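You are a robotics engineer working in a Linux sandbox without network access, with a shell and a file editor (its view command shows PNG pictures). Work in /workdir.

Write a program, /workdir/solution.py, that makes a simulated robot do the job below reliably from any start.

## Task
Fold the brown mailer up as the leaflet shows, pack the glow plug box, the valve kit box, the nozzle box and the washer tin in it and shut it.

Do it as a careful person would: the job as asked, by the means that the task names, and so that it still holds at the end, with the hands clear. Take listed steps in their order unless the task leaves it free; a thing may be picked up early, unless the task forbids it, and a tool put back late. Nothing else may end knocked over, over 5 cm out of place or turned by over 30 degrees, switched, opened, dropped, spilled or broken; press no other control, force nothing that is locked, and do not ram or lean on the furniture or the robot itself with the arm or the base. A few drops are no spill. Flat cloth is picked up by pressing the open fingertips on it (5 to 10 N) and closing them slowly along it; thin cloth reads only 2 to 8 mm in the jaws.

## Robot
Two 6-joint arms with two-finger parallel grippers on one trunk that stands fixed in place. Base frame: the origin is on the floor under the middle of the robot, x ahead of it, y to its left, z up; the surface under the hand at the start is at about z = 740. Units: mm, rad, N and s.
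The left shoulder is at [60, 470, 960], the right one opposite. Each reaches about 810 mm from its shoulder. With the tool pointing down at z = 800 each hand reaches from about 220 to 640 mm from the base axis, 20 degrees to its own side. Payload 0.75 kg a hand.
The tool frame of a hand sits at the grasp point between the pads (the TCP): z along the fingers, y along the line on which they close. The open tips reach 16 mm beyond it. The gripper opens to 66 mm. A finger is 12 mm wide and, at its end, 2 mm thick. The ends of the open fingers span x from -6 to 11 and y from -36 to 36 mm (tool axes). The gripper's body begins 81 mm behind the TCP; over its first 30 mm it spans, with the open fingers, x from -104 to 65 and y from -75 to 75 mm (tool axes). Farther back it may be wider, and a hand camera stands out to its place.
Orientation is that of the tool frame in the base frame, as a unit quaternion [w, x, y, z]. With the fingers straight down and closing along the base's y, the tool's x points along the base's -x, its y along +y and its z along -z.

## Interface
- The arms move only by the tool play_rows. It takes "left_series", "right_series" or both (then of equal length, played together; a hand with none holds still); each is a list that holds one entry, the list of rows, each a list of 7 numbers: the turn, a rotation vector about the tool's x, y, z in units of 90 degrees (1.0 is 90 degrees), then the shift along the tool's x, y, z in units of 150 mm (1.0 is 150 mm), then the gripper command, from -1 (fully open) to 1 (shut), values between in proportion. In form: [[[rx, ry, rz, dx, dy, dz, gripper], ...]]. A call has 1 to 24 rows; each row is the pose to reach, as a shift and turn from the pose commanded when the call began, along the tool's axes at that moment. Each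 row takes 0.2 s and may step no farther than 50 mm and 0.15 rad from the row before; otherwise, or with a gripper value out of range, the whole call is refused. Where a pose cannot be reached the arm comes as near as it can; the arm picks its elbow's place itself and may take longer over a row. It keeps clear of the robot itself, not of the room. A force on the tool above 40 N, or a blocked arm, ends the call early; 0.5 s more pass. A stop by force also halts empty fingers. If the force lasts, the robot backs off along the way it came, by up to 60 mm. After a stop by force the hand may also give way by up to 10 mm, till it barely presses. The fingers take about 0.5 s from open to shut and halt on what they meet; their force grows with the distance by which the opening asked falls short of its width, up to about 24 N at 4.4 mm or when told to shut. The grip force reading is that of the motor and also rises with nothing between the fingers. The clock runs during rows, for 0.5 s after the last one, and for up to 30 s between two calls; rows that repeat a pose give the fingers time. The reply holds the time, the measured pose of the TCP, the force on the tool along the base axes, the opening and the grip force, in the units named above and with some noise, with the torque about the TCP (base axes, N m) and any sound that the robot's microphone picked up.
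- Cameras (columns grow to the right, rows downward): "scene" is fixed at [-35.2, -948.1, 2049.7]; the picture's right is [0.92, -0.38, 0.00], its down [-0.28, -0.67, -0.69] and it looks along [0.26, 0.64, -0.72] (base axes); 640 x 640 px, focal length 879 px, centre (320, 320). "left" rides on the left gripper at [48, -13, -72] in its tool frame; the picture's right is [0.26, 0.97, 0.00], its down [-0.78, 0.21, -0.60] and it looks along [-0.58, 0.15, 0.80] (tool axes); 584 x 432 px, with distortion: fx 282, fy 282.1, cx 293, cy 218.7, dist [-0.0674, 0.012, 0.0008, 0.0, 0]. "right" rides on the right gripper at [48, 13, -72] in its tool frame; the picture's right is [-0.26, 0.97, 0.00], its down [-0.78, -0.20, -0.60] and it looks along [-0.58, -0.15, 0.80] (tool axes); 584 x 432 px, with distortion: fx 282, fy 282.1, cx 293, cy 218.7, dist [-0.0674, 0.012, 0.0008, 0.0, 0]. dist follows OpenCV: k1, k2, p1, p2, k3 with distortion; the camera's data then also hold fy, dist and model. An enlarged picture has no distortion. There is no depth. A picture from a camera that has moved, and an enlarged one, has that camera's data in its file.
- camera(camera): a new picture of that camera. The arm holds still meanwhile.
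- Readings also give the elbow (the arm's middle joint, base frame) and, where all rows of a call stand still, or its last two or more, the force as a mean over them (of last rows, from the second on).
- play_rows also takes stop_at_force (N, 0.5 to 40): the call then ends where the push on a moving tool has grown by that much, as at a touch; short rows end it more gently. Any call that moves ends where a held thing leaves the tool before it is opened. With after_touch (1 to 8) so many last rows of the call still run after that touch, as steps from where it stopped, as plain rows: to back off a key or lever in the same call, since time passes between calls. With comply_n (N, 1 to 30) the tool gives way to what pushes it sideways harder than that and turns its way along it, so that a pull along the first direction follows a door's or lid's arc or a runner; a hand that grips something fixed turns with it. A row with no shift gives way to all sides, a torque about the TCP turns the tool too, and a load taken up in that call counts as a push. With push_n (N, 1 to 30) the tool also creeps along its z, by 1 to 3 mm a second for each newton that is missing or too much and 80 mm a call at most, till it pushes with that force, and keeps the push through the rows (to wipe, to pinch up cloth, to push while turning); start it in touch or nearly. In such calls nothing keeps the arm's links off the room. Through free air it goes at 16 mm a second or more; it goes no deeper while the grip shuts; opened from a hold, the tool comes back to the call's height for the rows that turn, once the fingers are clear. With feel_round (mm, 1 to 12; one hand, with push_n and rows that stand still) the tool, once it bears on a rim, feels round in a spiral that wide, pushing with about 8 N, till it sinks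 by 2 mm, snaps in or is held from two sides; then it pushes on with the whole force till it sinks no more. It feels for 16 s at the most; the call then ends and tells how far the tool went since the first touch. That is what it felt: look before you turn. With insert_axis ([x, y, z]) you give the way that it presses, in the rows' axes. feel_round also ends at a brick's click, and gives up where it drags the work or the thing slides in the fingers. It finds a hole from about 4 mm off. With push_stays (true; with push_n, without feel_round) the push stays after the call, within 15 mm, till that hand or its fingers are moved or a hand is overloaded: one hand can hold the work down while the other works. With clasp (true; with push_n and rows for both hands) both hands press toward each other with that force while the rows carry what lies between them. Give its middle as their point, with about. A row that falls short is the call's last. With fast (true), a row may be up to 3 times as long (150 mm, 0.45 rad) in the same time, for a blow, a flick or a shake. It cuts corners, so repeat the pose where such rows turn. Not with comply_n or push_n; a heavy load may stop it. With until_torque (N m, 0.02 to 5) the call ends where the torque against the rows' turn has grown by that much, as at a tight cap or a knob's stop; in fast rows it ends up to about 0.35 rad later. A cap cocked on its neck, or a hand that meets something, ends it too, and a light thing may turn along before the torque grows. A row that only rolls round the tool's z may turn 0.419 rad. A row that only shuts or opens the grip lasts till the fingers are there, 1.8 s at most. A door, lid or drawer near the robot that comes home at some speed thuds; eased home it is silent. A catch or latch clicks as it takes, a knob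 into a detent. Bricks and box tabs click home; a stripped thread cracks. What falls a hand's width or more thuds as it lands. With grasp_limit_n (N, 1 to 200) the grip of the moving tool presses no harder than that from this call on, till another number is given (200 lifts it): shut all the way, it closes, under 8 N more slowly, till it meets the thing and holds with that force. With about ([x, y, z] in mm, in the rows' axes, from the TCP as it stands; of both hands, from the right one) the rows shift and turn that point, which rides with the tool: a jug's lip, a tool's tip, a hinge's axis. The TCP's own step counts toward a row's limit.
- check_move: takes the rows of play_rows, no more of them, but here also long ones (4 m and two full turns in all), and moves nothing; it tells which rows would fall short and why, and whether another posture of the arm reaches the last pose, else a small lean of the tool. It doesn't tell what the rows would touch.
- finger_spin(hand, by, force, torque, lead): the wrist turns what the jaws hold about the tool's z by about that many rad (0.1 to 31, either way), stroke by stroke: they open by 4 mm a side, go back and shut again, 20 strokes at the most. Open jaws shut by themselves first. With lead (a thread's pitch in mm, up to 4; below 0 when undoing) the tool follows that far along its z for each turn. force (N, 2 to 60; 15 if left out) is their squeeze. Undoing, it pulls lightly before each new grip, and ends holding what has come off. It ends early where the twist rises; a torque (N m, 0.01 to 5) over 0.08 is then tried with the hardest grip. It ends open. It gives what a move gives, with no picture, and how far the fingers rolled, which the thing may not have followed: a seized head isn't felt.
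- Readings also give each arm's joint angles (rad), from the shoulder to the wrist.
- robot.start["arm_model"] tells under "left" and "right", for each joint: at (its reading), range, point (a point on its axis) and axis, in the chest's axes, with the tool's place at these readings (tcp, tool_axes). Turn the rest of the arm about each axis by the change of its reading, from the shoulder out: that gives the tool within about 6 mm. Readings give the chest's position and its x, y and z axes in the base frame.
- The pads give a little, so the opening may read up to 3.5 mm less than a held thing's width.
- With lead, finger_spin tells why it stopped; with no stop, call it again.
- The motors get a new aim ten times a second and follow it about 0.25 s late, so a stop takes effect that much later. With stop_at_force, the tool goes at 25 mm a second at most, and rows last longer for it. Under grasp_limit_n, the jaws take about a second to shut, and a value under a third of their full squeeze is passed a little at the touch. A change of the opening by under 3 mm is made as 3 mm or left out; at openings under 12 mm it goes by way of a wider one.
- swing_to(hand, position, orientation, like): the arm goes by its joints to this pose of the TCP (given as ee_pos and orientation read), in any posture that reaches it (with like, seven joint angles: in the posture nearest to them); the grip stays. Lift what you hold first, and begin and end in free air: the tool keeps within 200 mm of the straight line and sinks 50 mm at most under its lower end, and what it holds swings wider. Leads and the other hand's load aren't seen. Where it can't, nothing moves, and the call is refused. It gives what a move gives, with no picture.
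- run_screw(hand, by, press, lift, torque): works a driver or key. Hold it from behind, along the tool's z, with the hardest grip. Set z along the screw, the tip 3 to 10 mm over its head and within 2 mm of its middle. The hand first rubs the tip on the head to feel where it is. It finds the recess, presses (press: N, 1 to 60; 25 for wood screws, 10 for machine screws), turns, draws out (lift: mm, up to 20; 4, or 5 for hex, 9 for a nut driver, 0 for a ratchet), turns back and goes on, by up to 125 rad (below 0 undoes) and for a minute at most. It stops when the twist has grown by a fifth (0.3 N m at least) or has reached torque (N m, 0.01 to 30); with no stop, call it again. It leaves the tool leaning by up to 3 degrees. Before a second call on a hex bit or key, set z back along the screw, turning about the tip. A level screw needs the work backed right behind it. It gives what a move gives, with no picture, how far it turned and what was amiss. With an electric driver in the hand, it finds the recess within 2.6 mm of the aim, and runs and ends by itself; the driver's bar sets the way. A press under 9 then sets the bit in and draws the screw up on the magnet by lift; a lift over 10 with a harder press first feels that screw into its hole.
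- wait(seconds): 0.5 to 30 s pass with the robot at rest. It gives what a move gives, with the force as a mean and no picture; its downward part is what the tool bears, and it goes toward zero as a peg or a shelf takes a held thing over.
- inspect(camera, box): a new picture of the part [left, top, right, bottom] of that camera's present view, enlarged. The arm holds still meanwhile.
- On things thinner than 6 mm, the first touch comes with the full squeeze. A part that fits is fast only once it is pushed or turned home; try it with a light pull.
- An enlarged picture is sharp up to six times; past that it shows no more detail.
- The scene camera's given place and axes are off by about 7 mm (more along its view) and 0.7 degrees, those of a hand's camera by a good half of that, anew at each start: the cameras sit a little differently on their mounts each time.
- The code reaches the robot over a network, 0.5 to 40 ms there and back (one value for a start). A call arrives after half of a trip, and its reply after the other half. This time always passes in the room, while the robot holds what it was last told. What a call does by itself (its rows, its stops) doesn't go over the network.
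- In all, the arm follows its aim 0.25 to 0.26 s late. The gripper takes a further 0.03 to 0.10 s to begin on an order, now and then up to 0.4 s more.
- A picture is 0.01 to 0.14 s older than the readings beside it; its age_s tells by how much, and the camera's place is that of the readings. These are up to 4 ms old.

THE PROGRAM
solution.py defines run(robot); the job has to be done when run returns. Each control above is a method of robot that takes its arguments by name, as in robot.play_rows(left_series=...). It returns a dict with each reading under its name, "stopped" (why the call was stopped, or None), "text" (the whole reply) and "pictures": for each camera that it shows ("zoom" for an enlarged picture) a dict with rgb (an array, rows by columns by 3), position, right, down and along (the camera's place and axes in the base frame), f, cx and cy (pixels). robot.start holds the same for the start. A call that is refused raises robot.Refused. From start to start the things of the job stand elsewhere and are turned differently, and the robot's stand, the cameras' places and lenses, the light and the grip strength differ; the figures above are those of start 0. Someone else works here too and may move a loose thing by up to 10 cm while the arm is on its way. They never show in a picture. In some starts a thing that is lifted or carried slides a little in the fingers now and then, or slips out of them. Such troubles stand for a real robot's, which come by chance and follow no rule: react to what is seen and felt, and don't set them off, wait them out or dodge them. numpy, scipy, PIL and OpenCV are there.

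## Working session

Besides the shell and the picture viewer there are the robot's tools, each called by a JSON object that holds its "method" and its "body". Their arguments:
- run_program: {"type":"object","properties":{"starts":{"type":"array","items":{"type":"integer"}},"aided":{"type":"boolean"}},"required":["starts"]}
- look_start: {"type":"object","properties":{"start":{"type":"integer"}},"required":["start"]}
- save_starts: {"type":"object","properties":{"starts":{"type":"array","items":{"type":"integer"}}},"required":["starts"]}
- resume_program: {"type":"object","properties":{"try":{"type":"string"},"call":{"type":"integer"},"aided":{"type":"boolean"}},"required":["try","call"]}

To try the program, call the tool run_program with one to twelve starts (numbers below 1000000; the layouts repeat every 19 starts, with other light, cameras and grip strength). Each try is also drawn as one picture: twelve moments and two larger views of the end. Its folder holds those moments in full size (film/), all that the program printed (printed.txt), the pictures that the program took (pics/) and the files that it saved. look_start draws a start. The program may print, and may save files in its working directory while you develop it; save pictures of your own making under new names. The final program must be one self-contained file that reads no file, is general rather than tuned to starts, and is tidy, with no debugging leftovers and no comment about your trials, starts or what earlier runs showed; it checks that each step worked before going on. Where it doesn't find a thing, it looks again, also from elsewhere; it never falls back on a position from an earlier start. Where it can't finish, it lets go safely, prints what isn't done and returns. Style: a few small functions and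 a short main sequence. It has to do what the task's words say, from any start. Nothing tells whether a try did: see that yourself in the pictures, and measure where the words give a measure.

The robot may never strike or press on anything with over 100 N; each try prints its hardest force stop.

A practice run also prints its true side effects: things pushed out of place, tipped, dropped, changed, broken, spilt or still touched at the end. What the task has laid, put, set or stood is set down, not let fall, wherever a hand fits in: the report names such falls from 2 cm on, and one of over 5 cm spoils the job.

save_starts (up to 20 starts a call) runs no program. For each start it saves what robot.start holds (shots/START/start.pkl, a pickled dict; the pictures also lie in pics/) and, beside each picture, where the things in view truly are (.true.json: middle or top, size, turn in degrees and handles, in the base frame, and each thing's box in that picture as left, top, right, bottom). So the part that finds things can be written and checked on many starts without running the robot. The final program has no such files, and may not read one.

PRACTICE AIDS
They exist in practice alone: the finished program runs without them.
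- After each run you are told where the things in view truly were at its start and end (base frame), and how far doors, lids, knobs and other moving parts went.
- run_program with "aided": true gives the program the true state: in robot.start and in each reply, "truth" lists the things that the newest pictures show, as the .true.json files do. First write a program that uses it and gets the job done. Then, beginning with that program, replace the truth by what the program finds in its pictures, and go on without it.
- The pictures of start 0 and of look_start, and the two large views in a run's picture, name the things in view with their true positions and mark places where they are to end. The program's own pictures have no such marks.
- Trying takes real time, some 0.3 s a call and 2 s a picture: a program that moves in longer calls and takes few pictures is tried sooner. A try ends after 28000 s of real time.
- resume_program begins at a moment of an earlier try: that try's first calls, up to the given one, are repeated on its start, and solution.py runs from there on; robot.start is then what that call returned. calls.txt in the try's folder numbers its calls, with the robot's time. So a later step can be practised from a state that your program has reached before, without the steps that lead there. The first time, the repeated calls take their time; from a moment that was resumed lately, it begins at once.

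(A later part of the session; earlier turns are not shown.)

View /workdir/runs/108_start128/film.png

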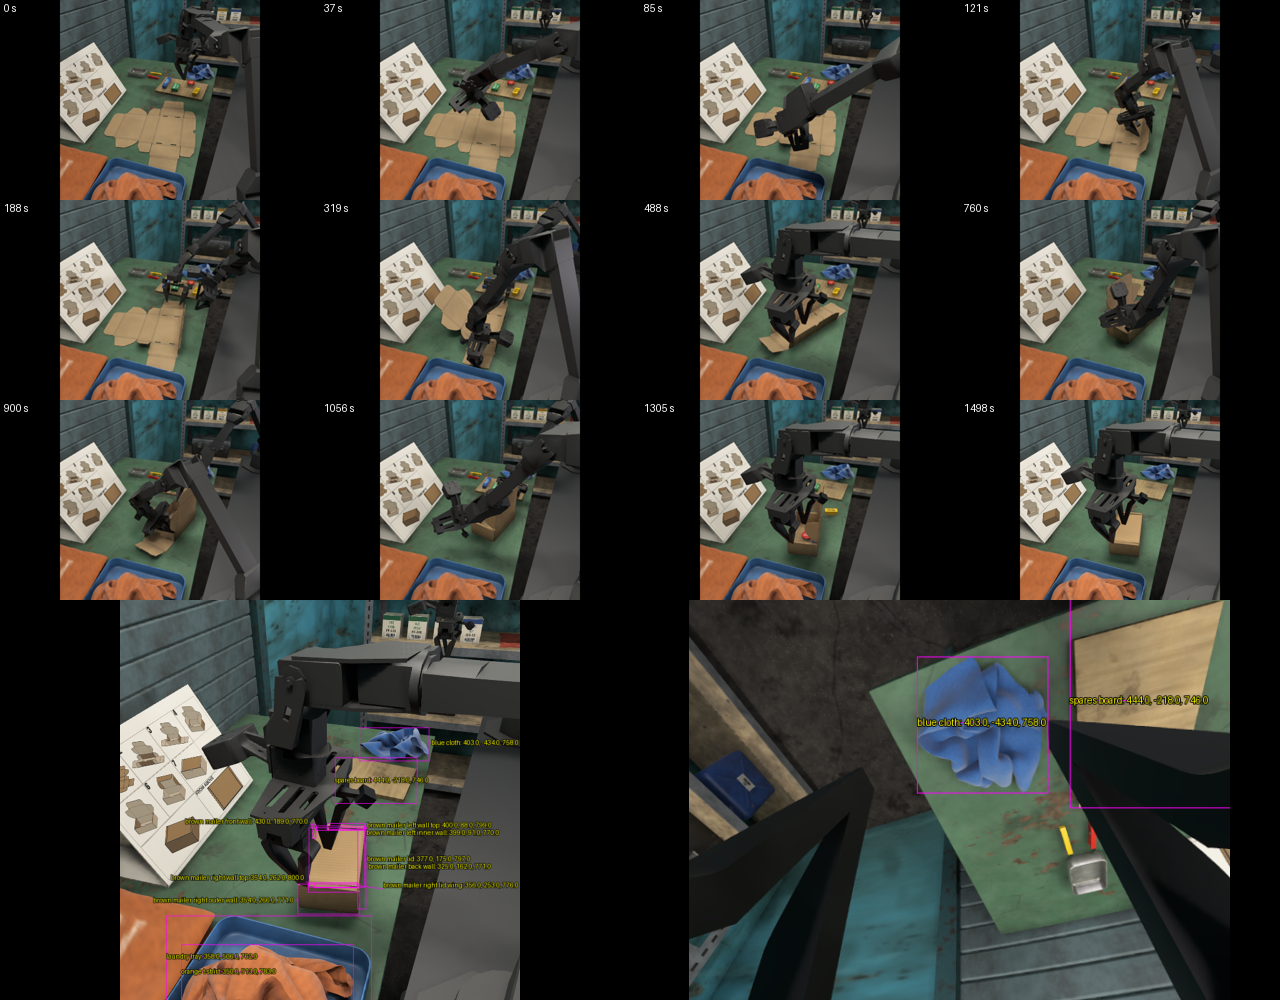

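View /workdir/runs/108_start127/film.png

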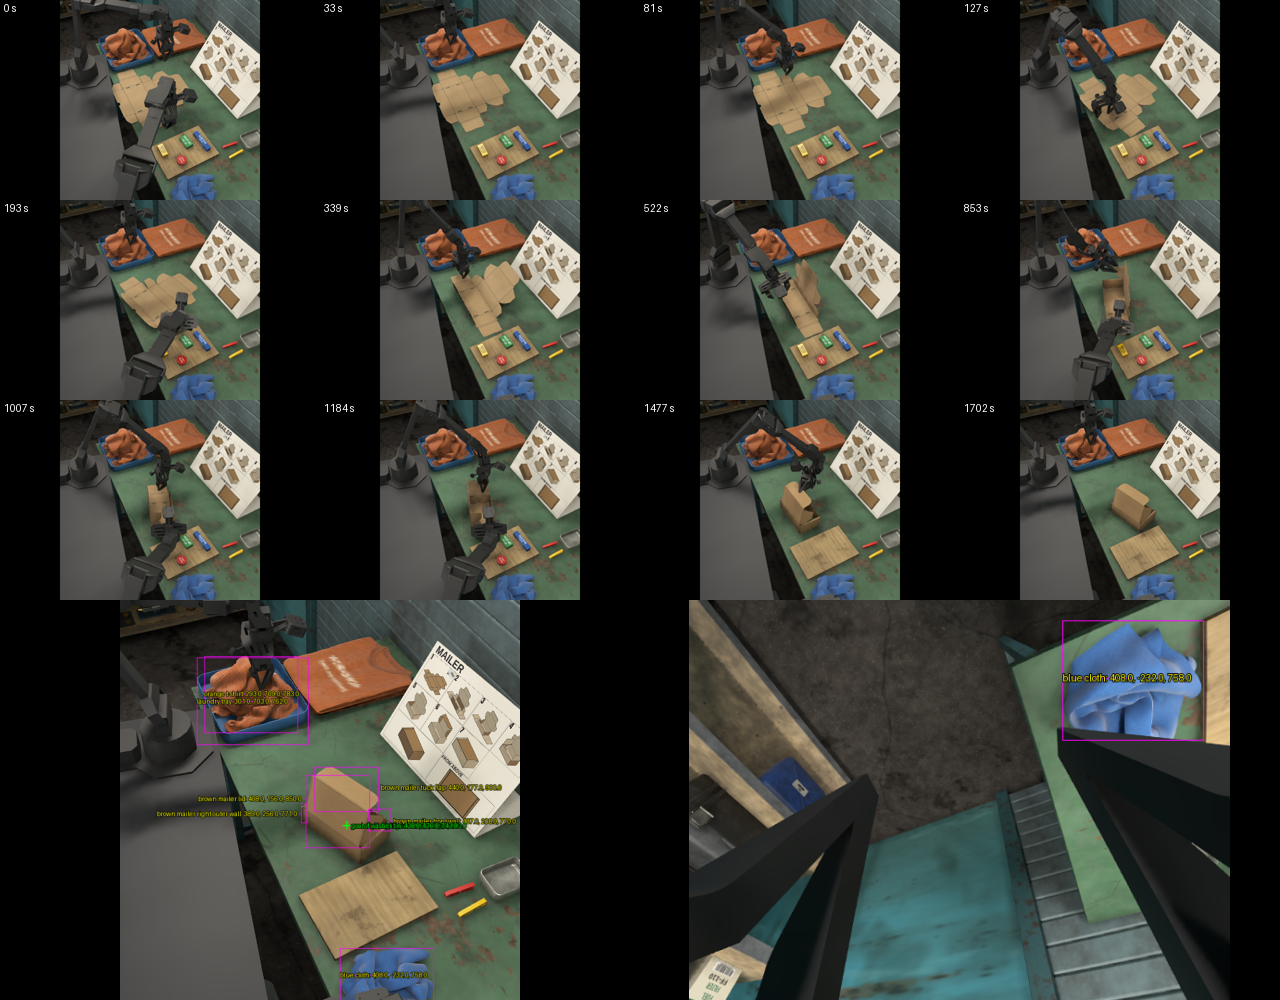

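```bash
cd /workdir; cat dev/job.py; ls runs/108_start129/pics; cat runs/108_start129/calls.txt
```

```text
def hand(lean=0.0, toward=0.0, spin=0.0):
    """Tool axes: the body leans toward a bearing and, unleaned, the camera's side faces the bearing spin."""
    return turn(Rz(toward) @ vec(0, np.radians(lean), 0)) @ Rz(spin + 180) @ DOWN


class Job(Rig):
    """The robot with what it knows of the mailer, the table and the things still to be packed."""

    real = True

    def __init__(self, robot):
        super().__init__(robot)
        self.mailer, self.bench, self.arm, self.locked, self.costs, self.doubted = None, None, self.left, [], [], np.inf
        self.things, self.vacated, self.held, self.sides = [Thing(*row) for row in THINGS], [], None, count(0, 140)

    def picture(self, arm):
        view = View(self.robot.camera(camera=arm.name)["pictures"][arm.name])
        R = view.R @ arm.mount[1].T
        arm.raw = arm.solve(view.p - R @ arm.mount[0] + arm.offset, R, arm.raw)[0]
        view.p, view.R = arm.eye(arm.q)
        view.hide_fingers(*arm.pose, arm.opening, *arm.taken_from[2:])
        return view

    def station(self, arm, target, R, distance):
        """The tip's place from which the camera has the target a little above the middle of its picture."""
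        return target - R @ (arm.mount[0] + distance * arm.mount[1] @ vec(0, -0.17, 0.985))


class Rehearsal(Job):
    """A copy of the job in which the arms move in thought alone."""

    real = False

    def __init__(self, job, mailer):
        vars(self).update(vars(job), arms=[copy(arm) for arm in job.arms], mailer=mailer.bent({}), locked=list(job.locked), costs=[0],
                          things=[copy(thing) for thing in job.things], vacated=list(job.vacated))
        self.arm, self.left, self.right = self.arms[0], *self.arms

    def play(self, arm, rows, **options):
        arm.aim, arm.gap, arm.load = rows[-1]
        arm.raw, arm.opening, self.heard = arm.aim - arm.zero, max(arm.gap, 2), "click"

    def swing(self, arm, q):
        self.play(arm, [(q, 66, np.zeros(3))])

    def wait(self, seconds):
        pass


def park(job, arm):
    q = arm.solve(REST * (1, arm.side, 1), hand(0, 0, 180))[0]
    if np.abs(q - arm.aim).max() > 0.02:
        if job.bench:
            go(job, arm, q)
        job.swing(arm, q)


def find_mailer(job):
    for arm in job.arms:
        park(job, arm)
    for _ in range(3):
        view = View(job.robot.camera(camera="scene")["pictures"]["scene"])
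        rough = search(view, Mailer(None, None), (420, 100), 400, np.arange(-180, 180, 4.0))
        mailer, quality = fit(view, rough, {}, (8, 5, 3, 2), (30, 30, 0.1, 0.012, 0.012, 0.1))
        if quality > 0.2:
            job.mailer = Mailer(mailer.p, Rz(mailer.bearing))
            return
    raise Failed("the flat mailer was not found")


def solve_zeros(arm, sights, first):
    """Fits the joints' zero errors and the mailer's place to the sights."""
    def model(x):
        return Mailer(first.p + vec(*x[6:8], 0) * 50, Rz(x[8] * 10) @ first.R, first.angles)

    def misses(x):
        mailer, out = model(x), [x]
        for raw, p, R in sights:
            p1, R1 = arm.eye(raw + x[:6] * 0.05)
            out += [(p1 + R1 @ p - mailer.at(50, 0)) / 0.8, rotvec(R1 @ R @ mailer.R.T) / 0.004]
        return np.concatenate(out)

    x = least_squares(misses, np.zeros(9), loss="soft_l1", f_scale=2).x
    arm.zero = x[:6] * 0.05
    return model(x), np.abs(misses(x)[9:]).max()


def outlooks(job, arm, number):
    """Joint angles from which the hand's camera sees the blank, as unlike each other as they can be."""
    found, target = [], job.mailer.at(50, 0)
    for lean, toward, spin, distance in product((0, 20, 38), range(0, 360, 45), range(0, 360, 20), (290, 380)):
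        R = hand(lean, toward, spin)
        p = job.station(arm, target, R, distance)
        (q, room), body = arm.solve(p, R), p + BODY @ R.T
        if room > 0.15 and q[4] > 0.3 and p[2] > TABLE + 125 and 230 < body[:, 0].min() and body[:, 0].max() < target[0] + 170:
            found.append((q, distance))
    chosen = []
    while found and len(chosen) < number:
        chosen.append(max(found, key=lambda f: min([np.linalg.norm(f[0] - q) for q in chosen or [arm.q]]) / f[1])[0])
    return sorted(chosen, key=lambda q: q[5])


def calibrate(job, arm):
    """Learns the arm's errors from pictures of the flat blank taken in several postures."""
    sights, views = [], []
    for q in outlooks(job, arm, 7):
        job.swing(arm, q)
        view = job.picture(arm)
        views.append((view, arm.raw))
        rough = search(view, job.mailer, job.mailer.p, 140, job.mailer.bearing + np.arange(-12, 13, 1.5))
        for reaches in ((24, 16, 10, 6, 4, 3, 2), (40, 30, 24, 16, 10, 6, 4, 3, 2)):
            seen, quality = fit(view, rough, {}, reaches, (20, 20, 15, 0.06, 0.06, 0.06))
            overlay(view, seen, '%03d' % job.robot.n)
            if quality > QMIN[0]:
                sights.append((arm.raw, view.R.T @ (seen.at(50, 0) - view.p), view.R.T @ seen.R))
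                if len(sights) > 2:
                    fit_lens(arm, [v.picture for v, _ in views])
                job.mailer, worst = solve_zeros(arm, sights, job.mailer)
                log('cal', round(quality, 2), job.mailer.p, round(job.mailer.bearing, 1), round(worst, 1), arm.zero*1000)
                break
        else: log('miss', round(quality, 2))
    arm.aim = arm.q
    park(job, arm); log('lens', arm.lens[0] - arm.mount[0])
    if arm.lens is arm.mount or len(sights) < 3 or worst > 12:
        raise Failed(f"the {arm.name} hand's camera could not make out the flat mailer")
    for view, raw in views:
        view.p, view.R = arm.eye(raw + arm.zero)
    return [view for view, _ in views]


def off_stand(P):
    return np.maximum(P[..., 0] - 190, np.minimum(P[..., 2] - TABLE - 120, P[..., 0] - 110))


class Bench:
    """A map of the table round the flat blank: its near edge, how far each spot is from other things, and how high these may be."""

    def __init__(self, views, mailer):
        self.corner, seen, green, wood = mailer.p[:2] - 500, 1e-3, 0, 0
        for view in views:
            uv, middle = view.chart(mailer.p, 500, 4), view.chart(mailer.p, 50, 4)
            card = np.median(sample(view.rgb, middle)[sample(view.free, middle) > 0.99], 0)
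            (r, g, b), free = np.log(sample(view.rgb, uv) / card + 1e-3).transpose(2, 0, 1), sample(view.free, uv) > 0.99
            seen = seen + free
            green = green + (free & (np.abs(g - r - 0.45) < 0.2) & (np.abs(b - g) < 0.15) & (g > -1.2))
            wood = wood + (free & (np.abs(g - r) < 0.12) & (np.abs(b - g) < 0.13) & (np.abs(g + 0.3) < 0.45))
        blank, green = np.zeros(seen.shape, "u1"), ndimage.binary_opening(green / seen > 0.5)
        for _, _, _, outline in PANELS.values():
            cv2.fillConvexPoly(blank, np.round([(mailer.at(*p)[:2] - self.corner)[::-1] / 4 for p in outline]).astype("i4"), 1)
        near = ndimage.distance_transform_edt(1 - blank)
        bare = largest(ndimage.binary_fill_holes(ndimage.binary_closing(green | (blank > 0), iterations=3)))
        spots = np.argwhere(bare & green) * 4 + self.corner
        self.inward = min((Rz(a)[:2, 0] for a in np.arange(-40, 40, 0.5)), key=lambda n: np.ptp(np.percentile(spots @ n, [0.3, 4])))
        self.edge = np.percentile(spots @ self.inward, 0.3)
        depth = self.support(np.indices(bare.shape).transpose(1, 2, 0) * 4 + self.corner)
        things = ndimage.binary_opening(~bare & (depth > 8), iterations=2)
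        self.clear = 4 * (ndimage.distance_transform_edt(~things) - ndimage.distance_transform_edt(things))
        self.board = largest(ndimage.binary_opening(things & (wood / seen > 0.5) & (near < 40) & (depth < 300), iterations=2))
        by_board = ndimage.distance_transform_edt(~self.board) < 25
        self.height = np.where(by_board, np.clip(-1.5 * self.clear, 12, 34), np.clip(25 - 1.3 * self.clear, 42, 110))

    def support(self, P):
        """How far in from the table's near edge points lie."""
        return P[..., :2] @ self.inward - self.edge

    def read(self, grid, P):
        i = np.round((P[..., :2] - self.corner) / 4).astype(int).clip(0, len(grid) - 1)
        return grid[i[..., 0], i[..., 1]]

    def level(self, p):
        """Notes that nothing higher than the board lies round a place."""
        near = np.linalg.norm(np.indices(self.height.shape).transpose(1, 2, 0) * 4 + self.corner - p[:2], axis=2) < 110
        self.height[near] = 12

    def aside(self, P):
        """How far points lie from the things on the table and the robot's stand."""
        return np.minimum(off_stand(P), np.maximum(self.read(self.clear, P), P[..., 2] - TABLE - self.read(self.height, P)))

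    def headroom(self, P):
        return np.minimum(P[..., 2] - TABLE, self.aside(P))


def get_ready(job):
    """Finds the blank, learns both arms' errors and maps the table."""
    find_mailer(job)
    views, place = calibrate(job, job.right), job.mailer.p
    more = calibrate(job, job.left)
    if np.linalg.norm(job.mailer.p - place) > 55:
        raise Failed("the two hands do not see the mailer in the same place")
    job.right.offset = job.mailer.p - place; log('offset', job.right.offset)
    for view in views:
        view.p = view.p + job.right.offset
    job.bench = Bench(views + more, job.mailer)
000_left.json
000_left.png
000_right.json
000_right.png
000_scene.json
000_scene.png
003_scene.json
003_scene.png
004_scene.json
004_scene.png
005_scene.json
005_scene.png
006_scene.json
006_scene.png
1 1.2 s swing_to
2 2.7 s swing_to
3 2.7 s camera
4 2.9 s camera
5 3.1 s camera
6 3.3 s camera
```

View /workdir/runs/108_start129/pics/003_scene.png

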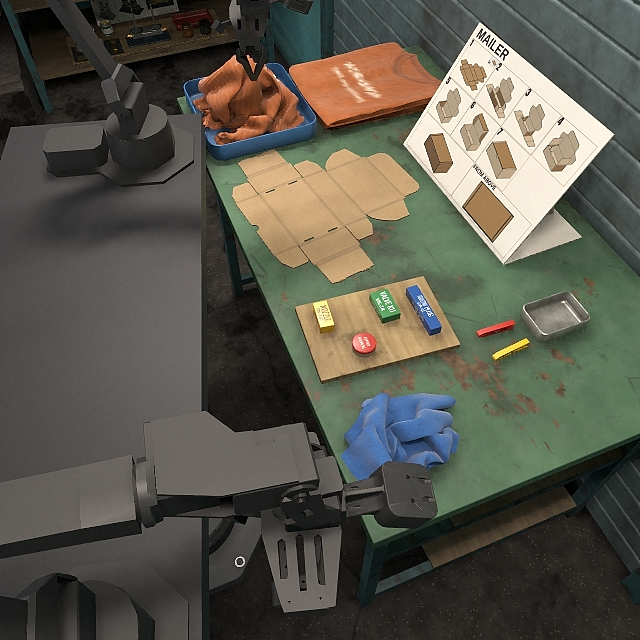

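```bash
cd /workdir; cat dev/see.py; cat dev/off.py; cat runs/108_start129/pics/003_scene.json
```

```text
def panels():
    """The blank's panels: parent, a point on the crease, the way from the crease to the far edge, and the outline."""
    def both(half):
        return half + [(x, -y) for x, y in half[::-1]]

    found = {"base": (None, (0, 0), (1, 0), both([(-54, 93), (54, 93)])),
             "front": ("base", (-54, 0), (-1, 0), both([(-112, 11), (-112, 91), (-54, 91)])),
             "back": ("base", (54, 0), (1, 0), both([(54, 91), (112, 91)])),
             "lid": ("back", (112, 0), (1, 0), both([(112, 83), (217, 83)])),
             "flap": ("lid", (217, 0), (1, 0), both([(217, 78), (250, 78), (263, 73), (268.5, 60)]))}
    ear = [(57, 90), (57, 141.5), (94, 141.5), (108, 116), (109.5, 90)]
    for s, side in ((1, "L"), (-1, "R")):
        for name, parent, x, y, outline in (
                ("front ear", "front", -83, 90, [(-x, y) for x, y in ear]), ("back ear", "back", 83, 90, ear),
                ("wing", "lid", 175, 82, [(113, 82), (121, 101), (132, 113), (145, 124), (158, 132), (193, 132), (209.5, 82)]),
                ("outer", "base", 0, 93, [(-55.5, 93), (-55.5, 151), (55.5, 151), (55.5, 93)]),
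                ("top", "outer" + side, 0, 151, [(-55.5, 151), (-52, 158), (52, 158), (55.5, 151)]),
                ("inner", "top" + side, 0, 158, [(-51.5, 158), (-49, 216.5), (49, 216.5), (51.5, 158)])):
            found[name + side] = (parent, (x, s * y), (0, s), [(x, s * y) for x, y in outline])
    return {name: (parent, vec(*at, 1.5), vec(*way, 0), cv2.convexHull(np.array(outline, "f4"))[:, 0].astype(float))
            for name, (parent, at, way, outline) in found.items()}


def rims(step=4):
    """Points along every panel's outline, with the outward direction and the panel's number."""
    rows = []
    for k, (_, _, _, outline) in enumerate(PANELS.values()):
        for a, b in zip(outline, np.roll(outline, -1, 0)):
            length = np.linalg.norm(b - a)
            t, n = (b - a) / length, max(1, int((length - 3) / step))
            rows += [(*(a + t * (1.5 + f * (length - 3))), 1.5, t[1], -t[0], 0, k) for f in (np.arange(n) + 0.5) / n]
    rows = np.array(rows)
    x, y = np.abs(rows[:, :2]).T
    rows = rows[~((rows[:, 0] < -111) & (y < 13) | (y > 216) & (x > 15) & (x < 41))]
    return rows[:, :3], rows[:, 3:6], rows[:, 6].astype(int)


PANELS = panels()
NAMES = list(PANELS)
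RIM, RIM_OUT, RIM_PANEL = rims()


def width(name):
    """How far a panel reaches from its crease."""
    _, at, way, outline = PANELS[name]
    return ((outline - at[:2]) @ way[:2]).max()


class Mailer:
    """The place and axes of the mailer's base and the angle of each crease."""

    def __init__(self, p, R, angles=None):
        self.p, self.R, self.angles = p, R, dict(angles or dict.fromkeys(NAMES, 0.0))

    @property
    def bearing(self):
        return np.degrees(np.arctan2(self.R[1, 0], self.R[0, 0]))

    def at(self, x, y, z=0.0):
        return self.p + self.R @ vec(x, y, z)

    def levelled(self):
        return Mailer(vec(*self.p[:2], TABLE), Rz(self.bearing), self.angles)

    def bent(self, changes):
        """The mailer with other angles at some creases, and shifted or turned by the changes dx, dy and turn."""
        angles = {**self.angles, **changes}
        return Mailer(self.p + vec(angles.pop("dx", 0), angles.pop("dy", 0), 0), Rz(angles.pop("turn", 0)) @ self.R, angles)

    def frames(self):
        """For each panel the turn and shift that take it from the flat blank into the room."""
        found = {"base": (self.R, self.at(0, 0))}
        folds = turn([cross(way, UP) * np.radians(self.angles[name]) for name, (_, _, way, _) in PANELS.items()])
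        for E, (name, (parent, crease, _, _)) in zip(folds[1:], list(PANELS.items())[1:]):
            R, t = found[parent]
            found[name] = (R @ E, t + R @ (crease - E @ crease))
        return np.array([f[0] for f in found.values()]), np.array([f[1] for f in found.values()])

    def frame(self, name):
        """A panel's point on its crease and its axes: away from the crease, along it, and out of the inner face."""
        _, at, way, _ = PANELS[name]
        R, t = (a[NAMES.index(name)] for a in self.frames())
        return R @ at + t, R @ np.c_[way, cross(UP, way), UP]

    def rim(self, eye):
        """The outline points on the faces turned to the eye, their outward directions and the faces' normals."""
        R, t = (a[RIM_PANEL] for a in self.frames())
        P, normal = np.einsum("nij,nj->ni", R, RIM) + t, R[:, :, 2]
        normal = normal * np.sign(((eye - P) * normal).sum(1))[:, None]
        return P + 1.5 * normal, np.einsum("nij,nj->ni", R, RIM_OUT), normal

    def meets(self, eye, P):
        """How far along the lines of sight through P the first panel lies (1 is at P)."""
        first = np.full(len(P), np.inf)
        for R, t, (_, _, _, outline) in zip(*self.frames(), PANELS.values()):
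            e, d = (eye - t) @ R, (P - eye) @ R
            f = (1.5 + 1.5 * np.sign(e[2]) - e[2]) / (d[:, 2] + 1e-9)
            hit, side = (e + f[:, None] * d)[:, None, :2] - outline, np.roll(outline, -1, 0) - outline
            inside = (side[:, 0] * hit[..., 1] - side[:, 1] * hit[..., 0] > 0).all(1) & (f > 0)
            first = np.where(inside, np.minimum(first, f), first)
        return first


class View:
    """A picture and the place it was taken from."""

    def __init__(self, picture, pose=None):
        self.picture = picture
        axes = Rotation.from_matrix(np.c_[picture["right"], picture["down"], picture["along"]]).as_matrix()
        self.p, self.R = pose or (vec(*picture["position"]), axes)
        self.rgb = cv2.GaussianBlur(picture["rgb"].astype("f4"), (0, 0), 0.7) + 8
        self.red = np.clip(np.log(self.rgb[..., 0] / self.rgb[..., 1]), -0.2, 0.25)
        glare = np.clip((self.rgb[..., 0] - 245) / 12, 0, 1) * np.clip((255 - self.rgb[..., 2]) / 25, 0, 1)
        self.red = np.where(glare > 0, np.maximum(self.red, 0.2 * glare), self.red).astype("f4")
        self.free = np.ones(self.red.shape, "f4")

    def project(self, P, pose=None):
        p, R = pose or (self.p, self.R)
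        c, C = self.picture, (P - p) @ R
        x, y = C[..., 0] / np.maximum(C[..., 2], 1), C[..., 1] / np.maximum(C[..., 2], 1)
        k1, k2, p1, p2, k3 = c.get("dist", np.zeros(5))
        r = np.minimum(x * x + y * y, 3)
        f = 1 + r * (k1 + r * (k2 + r * k3))
        x, y = x * f + 2 * p1 * x * y + p2 * (r + 2 * x * x), y * f + p1 * (r + 2 * y * y) + 2 * p2 * x * y
        return np.stack([c["cx"] + c["f"] * x - 0.5, c["cy"] + c.get("fy", c["f"]) * y - 0.5], -1)

    def hide_fingers(self, p, R, opening, *held):
        for corners in [(FINGER + vec(0, opening / 2, 0)) * (1, s, 1) for s in (1, -1)] + list(held):
            hull = cv2.convexHull(self.project(p + corners @ R.T).clip(-3000, 3000).astype("i4"))
            cv2.fillConvexPoly(self.free, hull, 0)
        self.free = cv2.erode(self.free, np.ones((17, 17)))

    def chart(self, middle, half, cell, z=TABLE):
        """The pixels that show a square of the level plane z; rows run along x and columns along y."""
        g = np.arange(-half, half, cell)
        return self.project(np.stack(np.broadcast_arrays(middle[0] + g[:, None], middle[1] + g, z), -1))


def sample(image, uv):
    uv = np.asarray(uv, "f4").reshape(len(uv), -1, 2)
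    return cv2.remap(image, uv[..., 0], uv[..., 1], cv2.INTER_LINEAR)


def largest(mask):
    labels = ndimage.label(mask)[0]
    return labels == 1 + np.bincount(labels.ravel(), minlength=2)[1:].argmax()


def visible(view, mailer, among=slice(None)):
    """Which outline points can be seen, and which of them stand against something else than card."""
    P, out, normal = (a[among] for a in mailer.rim(view.p))
    ray = (P - view.p) / np.linalg.norm(P - view.p, axis=1)[:, None]
    slant = -(ray * normal).sum(1)
    seen = (sample(view.free, view.project(P))[:, 0] > 0.99) & (mailer.meets(view.p, P) > 0.985) & (slant > 0.15)
    behind = mailer.meets(view.p, P + out * (4 / np.maximum(slant, 0.4))[:, None])
    return seen & (behind > 1.04), np.isinf(behind)


def edges(view, mailer, reach):
    """Searches across the outline for the picture's edge: its pixels, their normals and how clear it is."""
    seen, clear = visible(view, mailer)
    index = np.flatnonzero(seen & (clear | (reach <= 4)))
    P, out, normal = (a[index] for a in mailer.rim(view.p))
    if len(index) < 5:
        return index, P[:, :2], P[:, :2], np.zeros(len(index))
    uv = view.project(P)
    t = view.project(P + cross(out, normal)) - uv
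    n = t[:, ::-1] * (1, -1) / np.linalg.norm(t, axis=1)[:, None]
    n *= np.sign((n * (view.project(P + out) - uv)).sum(1))[:, None]
    s = np.arange(-reach - 3.5, reach + 3.6, 0.5)
    line = uv[:, None] + s[:, None] * n[:, None]
    rgb, red, free, s = sample(view.rgb, line), sample(view.red, line), sample(view.free, line), s[7:-7]
    a, b = rgb[:, 5:-9], rgb[:, 9:-5]
    step = np.linalg.norm(a - b, axis=2) / (np.linalg.norm(rgb[:, 2:-12] + rgb[:, 12:-2], axis=2) + 100) * 2
    gate = np.where(clear[index, None], np.clip((red[:, :-14] - red[:, 14:]) / 0.2, 0, 1), 0.6)
    score = step * gate * free[:, :-14] * free[:, 14:] * (1 - 0.3 * (s / reach) ** 2)
    i, k = np.arange(len(index)), score.argmax(1).clip(1, len(s) - 2)
    bend = np.minimum(step[i, k - 1] - 2 * step[i, k] + step[i, k + 1], -1e-6)
    shift = s[k] + np.clip(0.25 * (step[i, k - 1] - step[i, k + 1]) / bend, -0.3, 0.3)
    return index, uv + shift[:, None] * n, n, np.clip(score[i, k] / 0.06 - 0.6, 0, 1)


def settle(misses, x, weight, noise):
    """A robust Gauss-Newton step on parameters of unit spread; gives them, the misses that remain and the spread that does."""
    e = misses(x)
    J = np.stack([(misses(x + d) - e) / 1e-3 for d in np.eye(len(x)) * 1e-3], 1)
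    for _ in range(4):
        w = weight / (1 + (e / noise) ** 2) ** 2 / (2 * noise) ** 2
        doubt = np.linalg.inv(J.T @ (J * w[:, None]) + np.eye(len(x)))
        d = -doubt @ (J.T @ (w * e) + x)
        x, e = x + d, e + J @ d
    return x, e, np.sqrt(np.diag(doubt))


def fit(view, first, doubts, reaches, spread):
    """Moves the mailer and the creases named in doubts (degrees) till the outline lies on the picture's edges."""
    spread = np.r_[spread, list(doubts.values())]
    x = np.zeros(len(spread))

    def model(x):
        x = x * spread
        angles = {**first.angles, **{name: first.angles[name] + d for name, d in zip(doubts, x[6:])}}
        return Mailer(first.p + x[:3], turn(x[3:6]) @ first.R, angles)

    for reach in reaches:
        index, uv, n, weight = edges(view, model(x), reach)
        x, e, doubt = settle(lambda x: ((view.project(model(x).rim(view.p)[0][index]) - uv) * n).sum(1), x, weight, max(reach / 4, 0.6))
    view.matched = (index, (weight > 0.3) & (np.abs(e) < 1.5))
    mailer = model(x)
    mailer.doubts = dict(zip(doubts, (doubt * spread)[6:]))
    return mailer, view.matched[1].sum() / max(len(index), 30)


def fit_lens(arm, pictures):
    """Finds how the camera truly sits on the hand from the outline of the open fingers."""
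    view = View({**pictures[0], "rgb": np.max([p["rgb"] for p in pictures], 0)})
    lines = (((-5, 0, 0), (10, 0, 0), 0.15, 0.85), ((5, 2.4, 0), (0.21, 0.4, -1), 2, 30), ((-5, 0, 0), (-0.35, 0.09, -1), 2, 30))
    P, along = np.array([[(vec(*p) + vec(0, arm.opening / 2, 0) + k * vec(*d)) * (1, s, 1), vec(*d) * (1, s, 1)]
                         for s in (1, -1) for p, d, a, b in lines for k in np.linspace(a, b, 9)]).transpose(1, 0, 2)
    lens, found = lambda x: (arm.mount[0] + arm.mount[1] @ (x[:3] * (5, 5, 9)), turn(x[3:] * 0.005) @ arm.mount[1]), []
    for x in vec(*product((0, -1.2, 1.2), (0, -1.2, 1.2), (0, -1.2, 1.2), [0], [0], [0])):
        for reach in (25, 15, 8, 4, 3, 2):
            uv = view.project(P, lens(x))
            n = (view.project(P + along / 10, lens(x)) - uv)[:, ::-1] * (1, -1)
            n *= (np.sign((n * (uv - uv.reshape(2, -1, 2).mean(1).repeat(27, 0))).sum(1)) / np.linalg.norm(n, axis=1))[:, None]
            s = np.arange(-reach - 1, reach + 1.1, 0.25)
            light = sample(view.rgb, uv[:, None] + s[:, None] * n[:, None]).max(2)
            rise = light[:, 8:] - light[:, :-8]
            uv = uv + s[4:-4][rise.argmax(1), None] * n
            x, e, _ = settle(lambda x: ((view.project(P, lens(x)) - uv) * n).sum(1), x, rise.max(1) > 15, max(reach / 4, 0.4))
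        found.append((((rise.max(1) > 15) / (1 + e * e)).mean(), lens(x)))
    arm.lens = max(found + [(0.5, arm.lens)], key=lambda f: f[0])[1]; LAST[:] = [max(f[0] for f in found)]


def search(view, mailer, middle, half, turns):
    """Where the mailer's flat parts match the red-to-green steps of the table's plane best."""
    uv = view.chart(middle, half + 300, 4, TABLE + 3)
    chart, known = sample(view.red, uv), sample(view.free, uv)
    chart = cv2.GaussianBlur((np.where(np.abs(chart) > 0.249, 0.1, chart) * known).astype("f4"), (0, 0), 1.2)
    level, sky, best = Mailer(np.zeros(3), np.eye(3), mailer.angles), vec(0, 0, 1e5), (-np.inf,)
    P, out, _ = level.rim(sky)
    lone = np.isinf(level.meets(sky, P + 7 * out)) & (P[:, 2] < 6)
    for angle in turns:
        pattern = np.zeros((151, 151), "f4")
        for sign in (1, -1):
            np.add.at(pattern, tuple(np.round(((P - sign * 7 * out)[lone] @ Rz(angle).T)[:, :2] / 4 + 75).astype(int).T), sign)
        match = cv2.matchTemplate(chart, pattern, cv2.TM_CCORR)
        i, j = np.unravel_index(match.argmax(), match.shape)
        best = max(best, (match[i, j], middle[0] - half + 4 * i, middle[1] - half + 4 * j, angle))
    return Mailer(vec(*best[1:3], TABLE), Rz(best[3]), mailer.angles)


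def overlap(views, first, doubts):
    """Changes what is named in doubts till the mailer covers the most card, and the least else, in the pictures."""
    def model(x):
        return first.bent({name: np.clip(first.angles[name] + d, 0, 125) if name in NAMES else d for name, d in zip(doubts, x * spread)})

    def worth(x):
        corners, total = [np.insert(panel[3], 2, 1.5, 1) @ R.T + t for panel, R, t in zip(PANELS.values(), *model(x).frames())], 0
        for view, card in zip(views, cards):
            mask = np.zeros(card.shape, "u1")
            for part in np.split(view.project(np.vstack(corners)), np.cumsum([len(c) for c in corners[:-1]])):
                cv2.fillConvexPoly(mask, ((part - 1) * 16 / 3).clip(-1e5, 1e5).astype("i4"), 1, shift=4)
            total += (card * mask).sum()
        return total - 25 * x @ x

    cards = [cv2.resize(((view.red - 0.08) / 0.05).clip(-1, 1) * view.free, None, fx=1 / 3, fy=1 / 3, interpolation=cv2.INTER_AREA)
             for view in views]
    spread, chance = vec(*doubts.values()), np.random.default_rng(0)
    x, scatter = np.zeros(len(doubts)), np.eye(len(doubts))
    for _ in range(16):
        best = np.array(sorted(chance.multivariate_normal(x, scatter, 70), key=worth)[-10:])
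        x, scatter = best.mean(0), 0.45 * scatter + 0.055 * (best - x).T @ (best - x)
    return model(x)
# offline: the program's parts with the state of a mark, and a run's pictures as views
import os; os.environ['OMP_NUM_THREADS']=os.environ['OPENBLAS_NUM_THREADS']='1'
import glob, json, pickle, sys
D='/workdir/dev/'
for f_ in ('base.py','see.py','job.py','plan.py','fold.py','sides.py','items.py','pack.py','lid.py','place.py','main.py','dbg.py'):
    if os.path.exists(D+f_): exec(compile(open(D+f_).read(),f_,'exec'))
def log(*a):
    if not QUIET or 'loud' in DEBUG: print(*a)
def load(run, name):
    d=sorted(glob.glob('/workdir/runs/'+run+('' if 'start' in run else '*')))[0]; globals()['STATE']=json.load(open(f'{d}/mark_{name}.json'))
    class Fake: start=pickle.load(open('/workdir/shots/0/start.pkl','rb')); Refused=Exception
    job=begin(Fake()); job.dir=d
    for a in job.arms: a.raw=a.aim-a.zero; a.opening=a.gap
    return job
def shot(job, f, opening=66):
    pic=json.load(open(f[:-4]+'.json')); pic['rgb']=cv2.imread(f)[...,::-1]; view=View(pic)
    if 'left' in f or 'right' in f:
        arm=job.left if 'left' in f else job.right; R=view.R@arm.mount[1].T
        q=arm.solve(view.p-R@arm.mount[0]+arm.offset,R)[0]+arm.zero; view.p,view.R=arm.eye(q); view.hide_fingers(*arm.chain(q)[:2],opening)
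    return view
def files(job, pat='*'): return [f for f in sorted(glob.glob(job.dir+'/pics/'+pat+'.png')) if '/000_' not in f]
def camera_files(job): return [f for f in sorted(glob.glob(job.dir+'/pics/*.png'),key=lambda f:int(os.path.basename(f).split('_')[0])) if '/000_' not in f]
{"position": [307.9, -618.3, 1634.7], "right": [0.9908, -0.1356, 0.0], "down": [-0.107, -0.7817, -0.6144], "along": [0.0833, 0.6088, -0.789], "f": 605.6, "cx": 320.0, "cy": 320.0, "age_s": 0.03}
```

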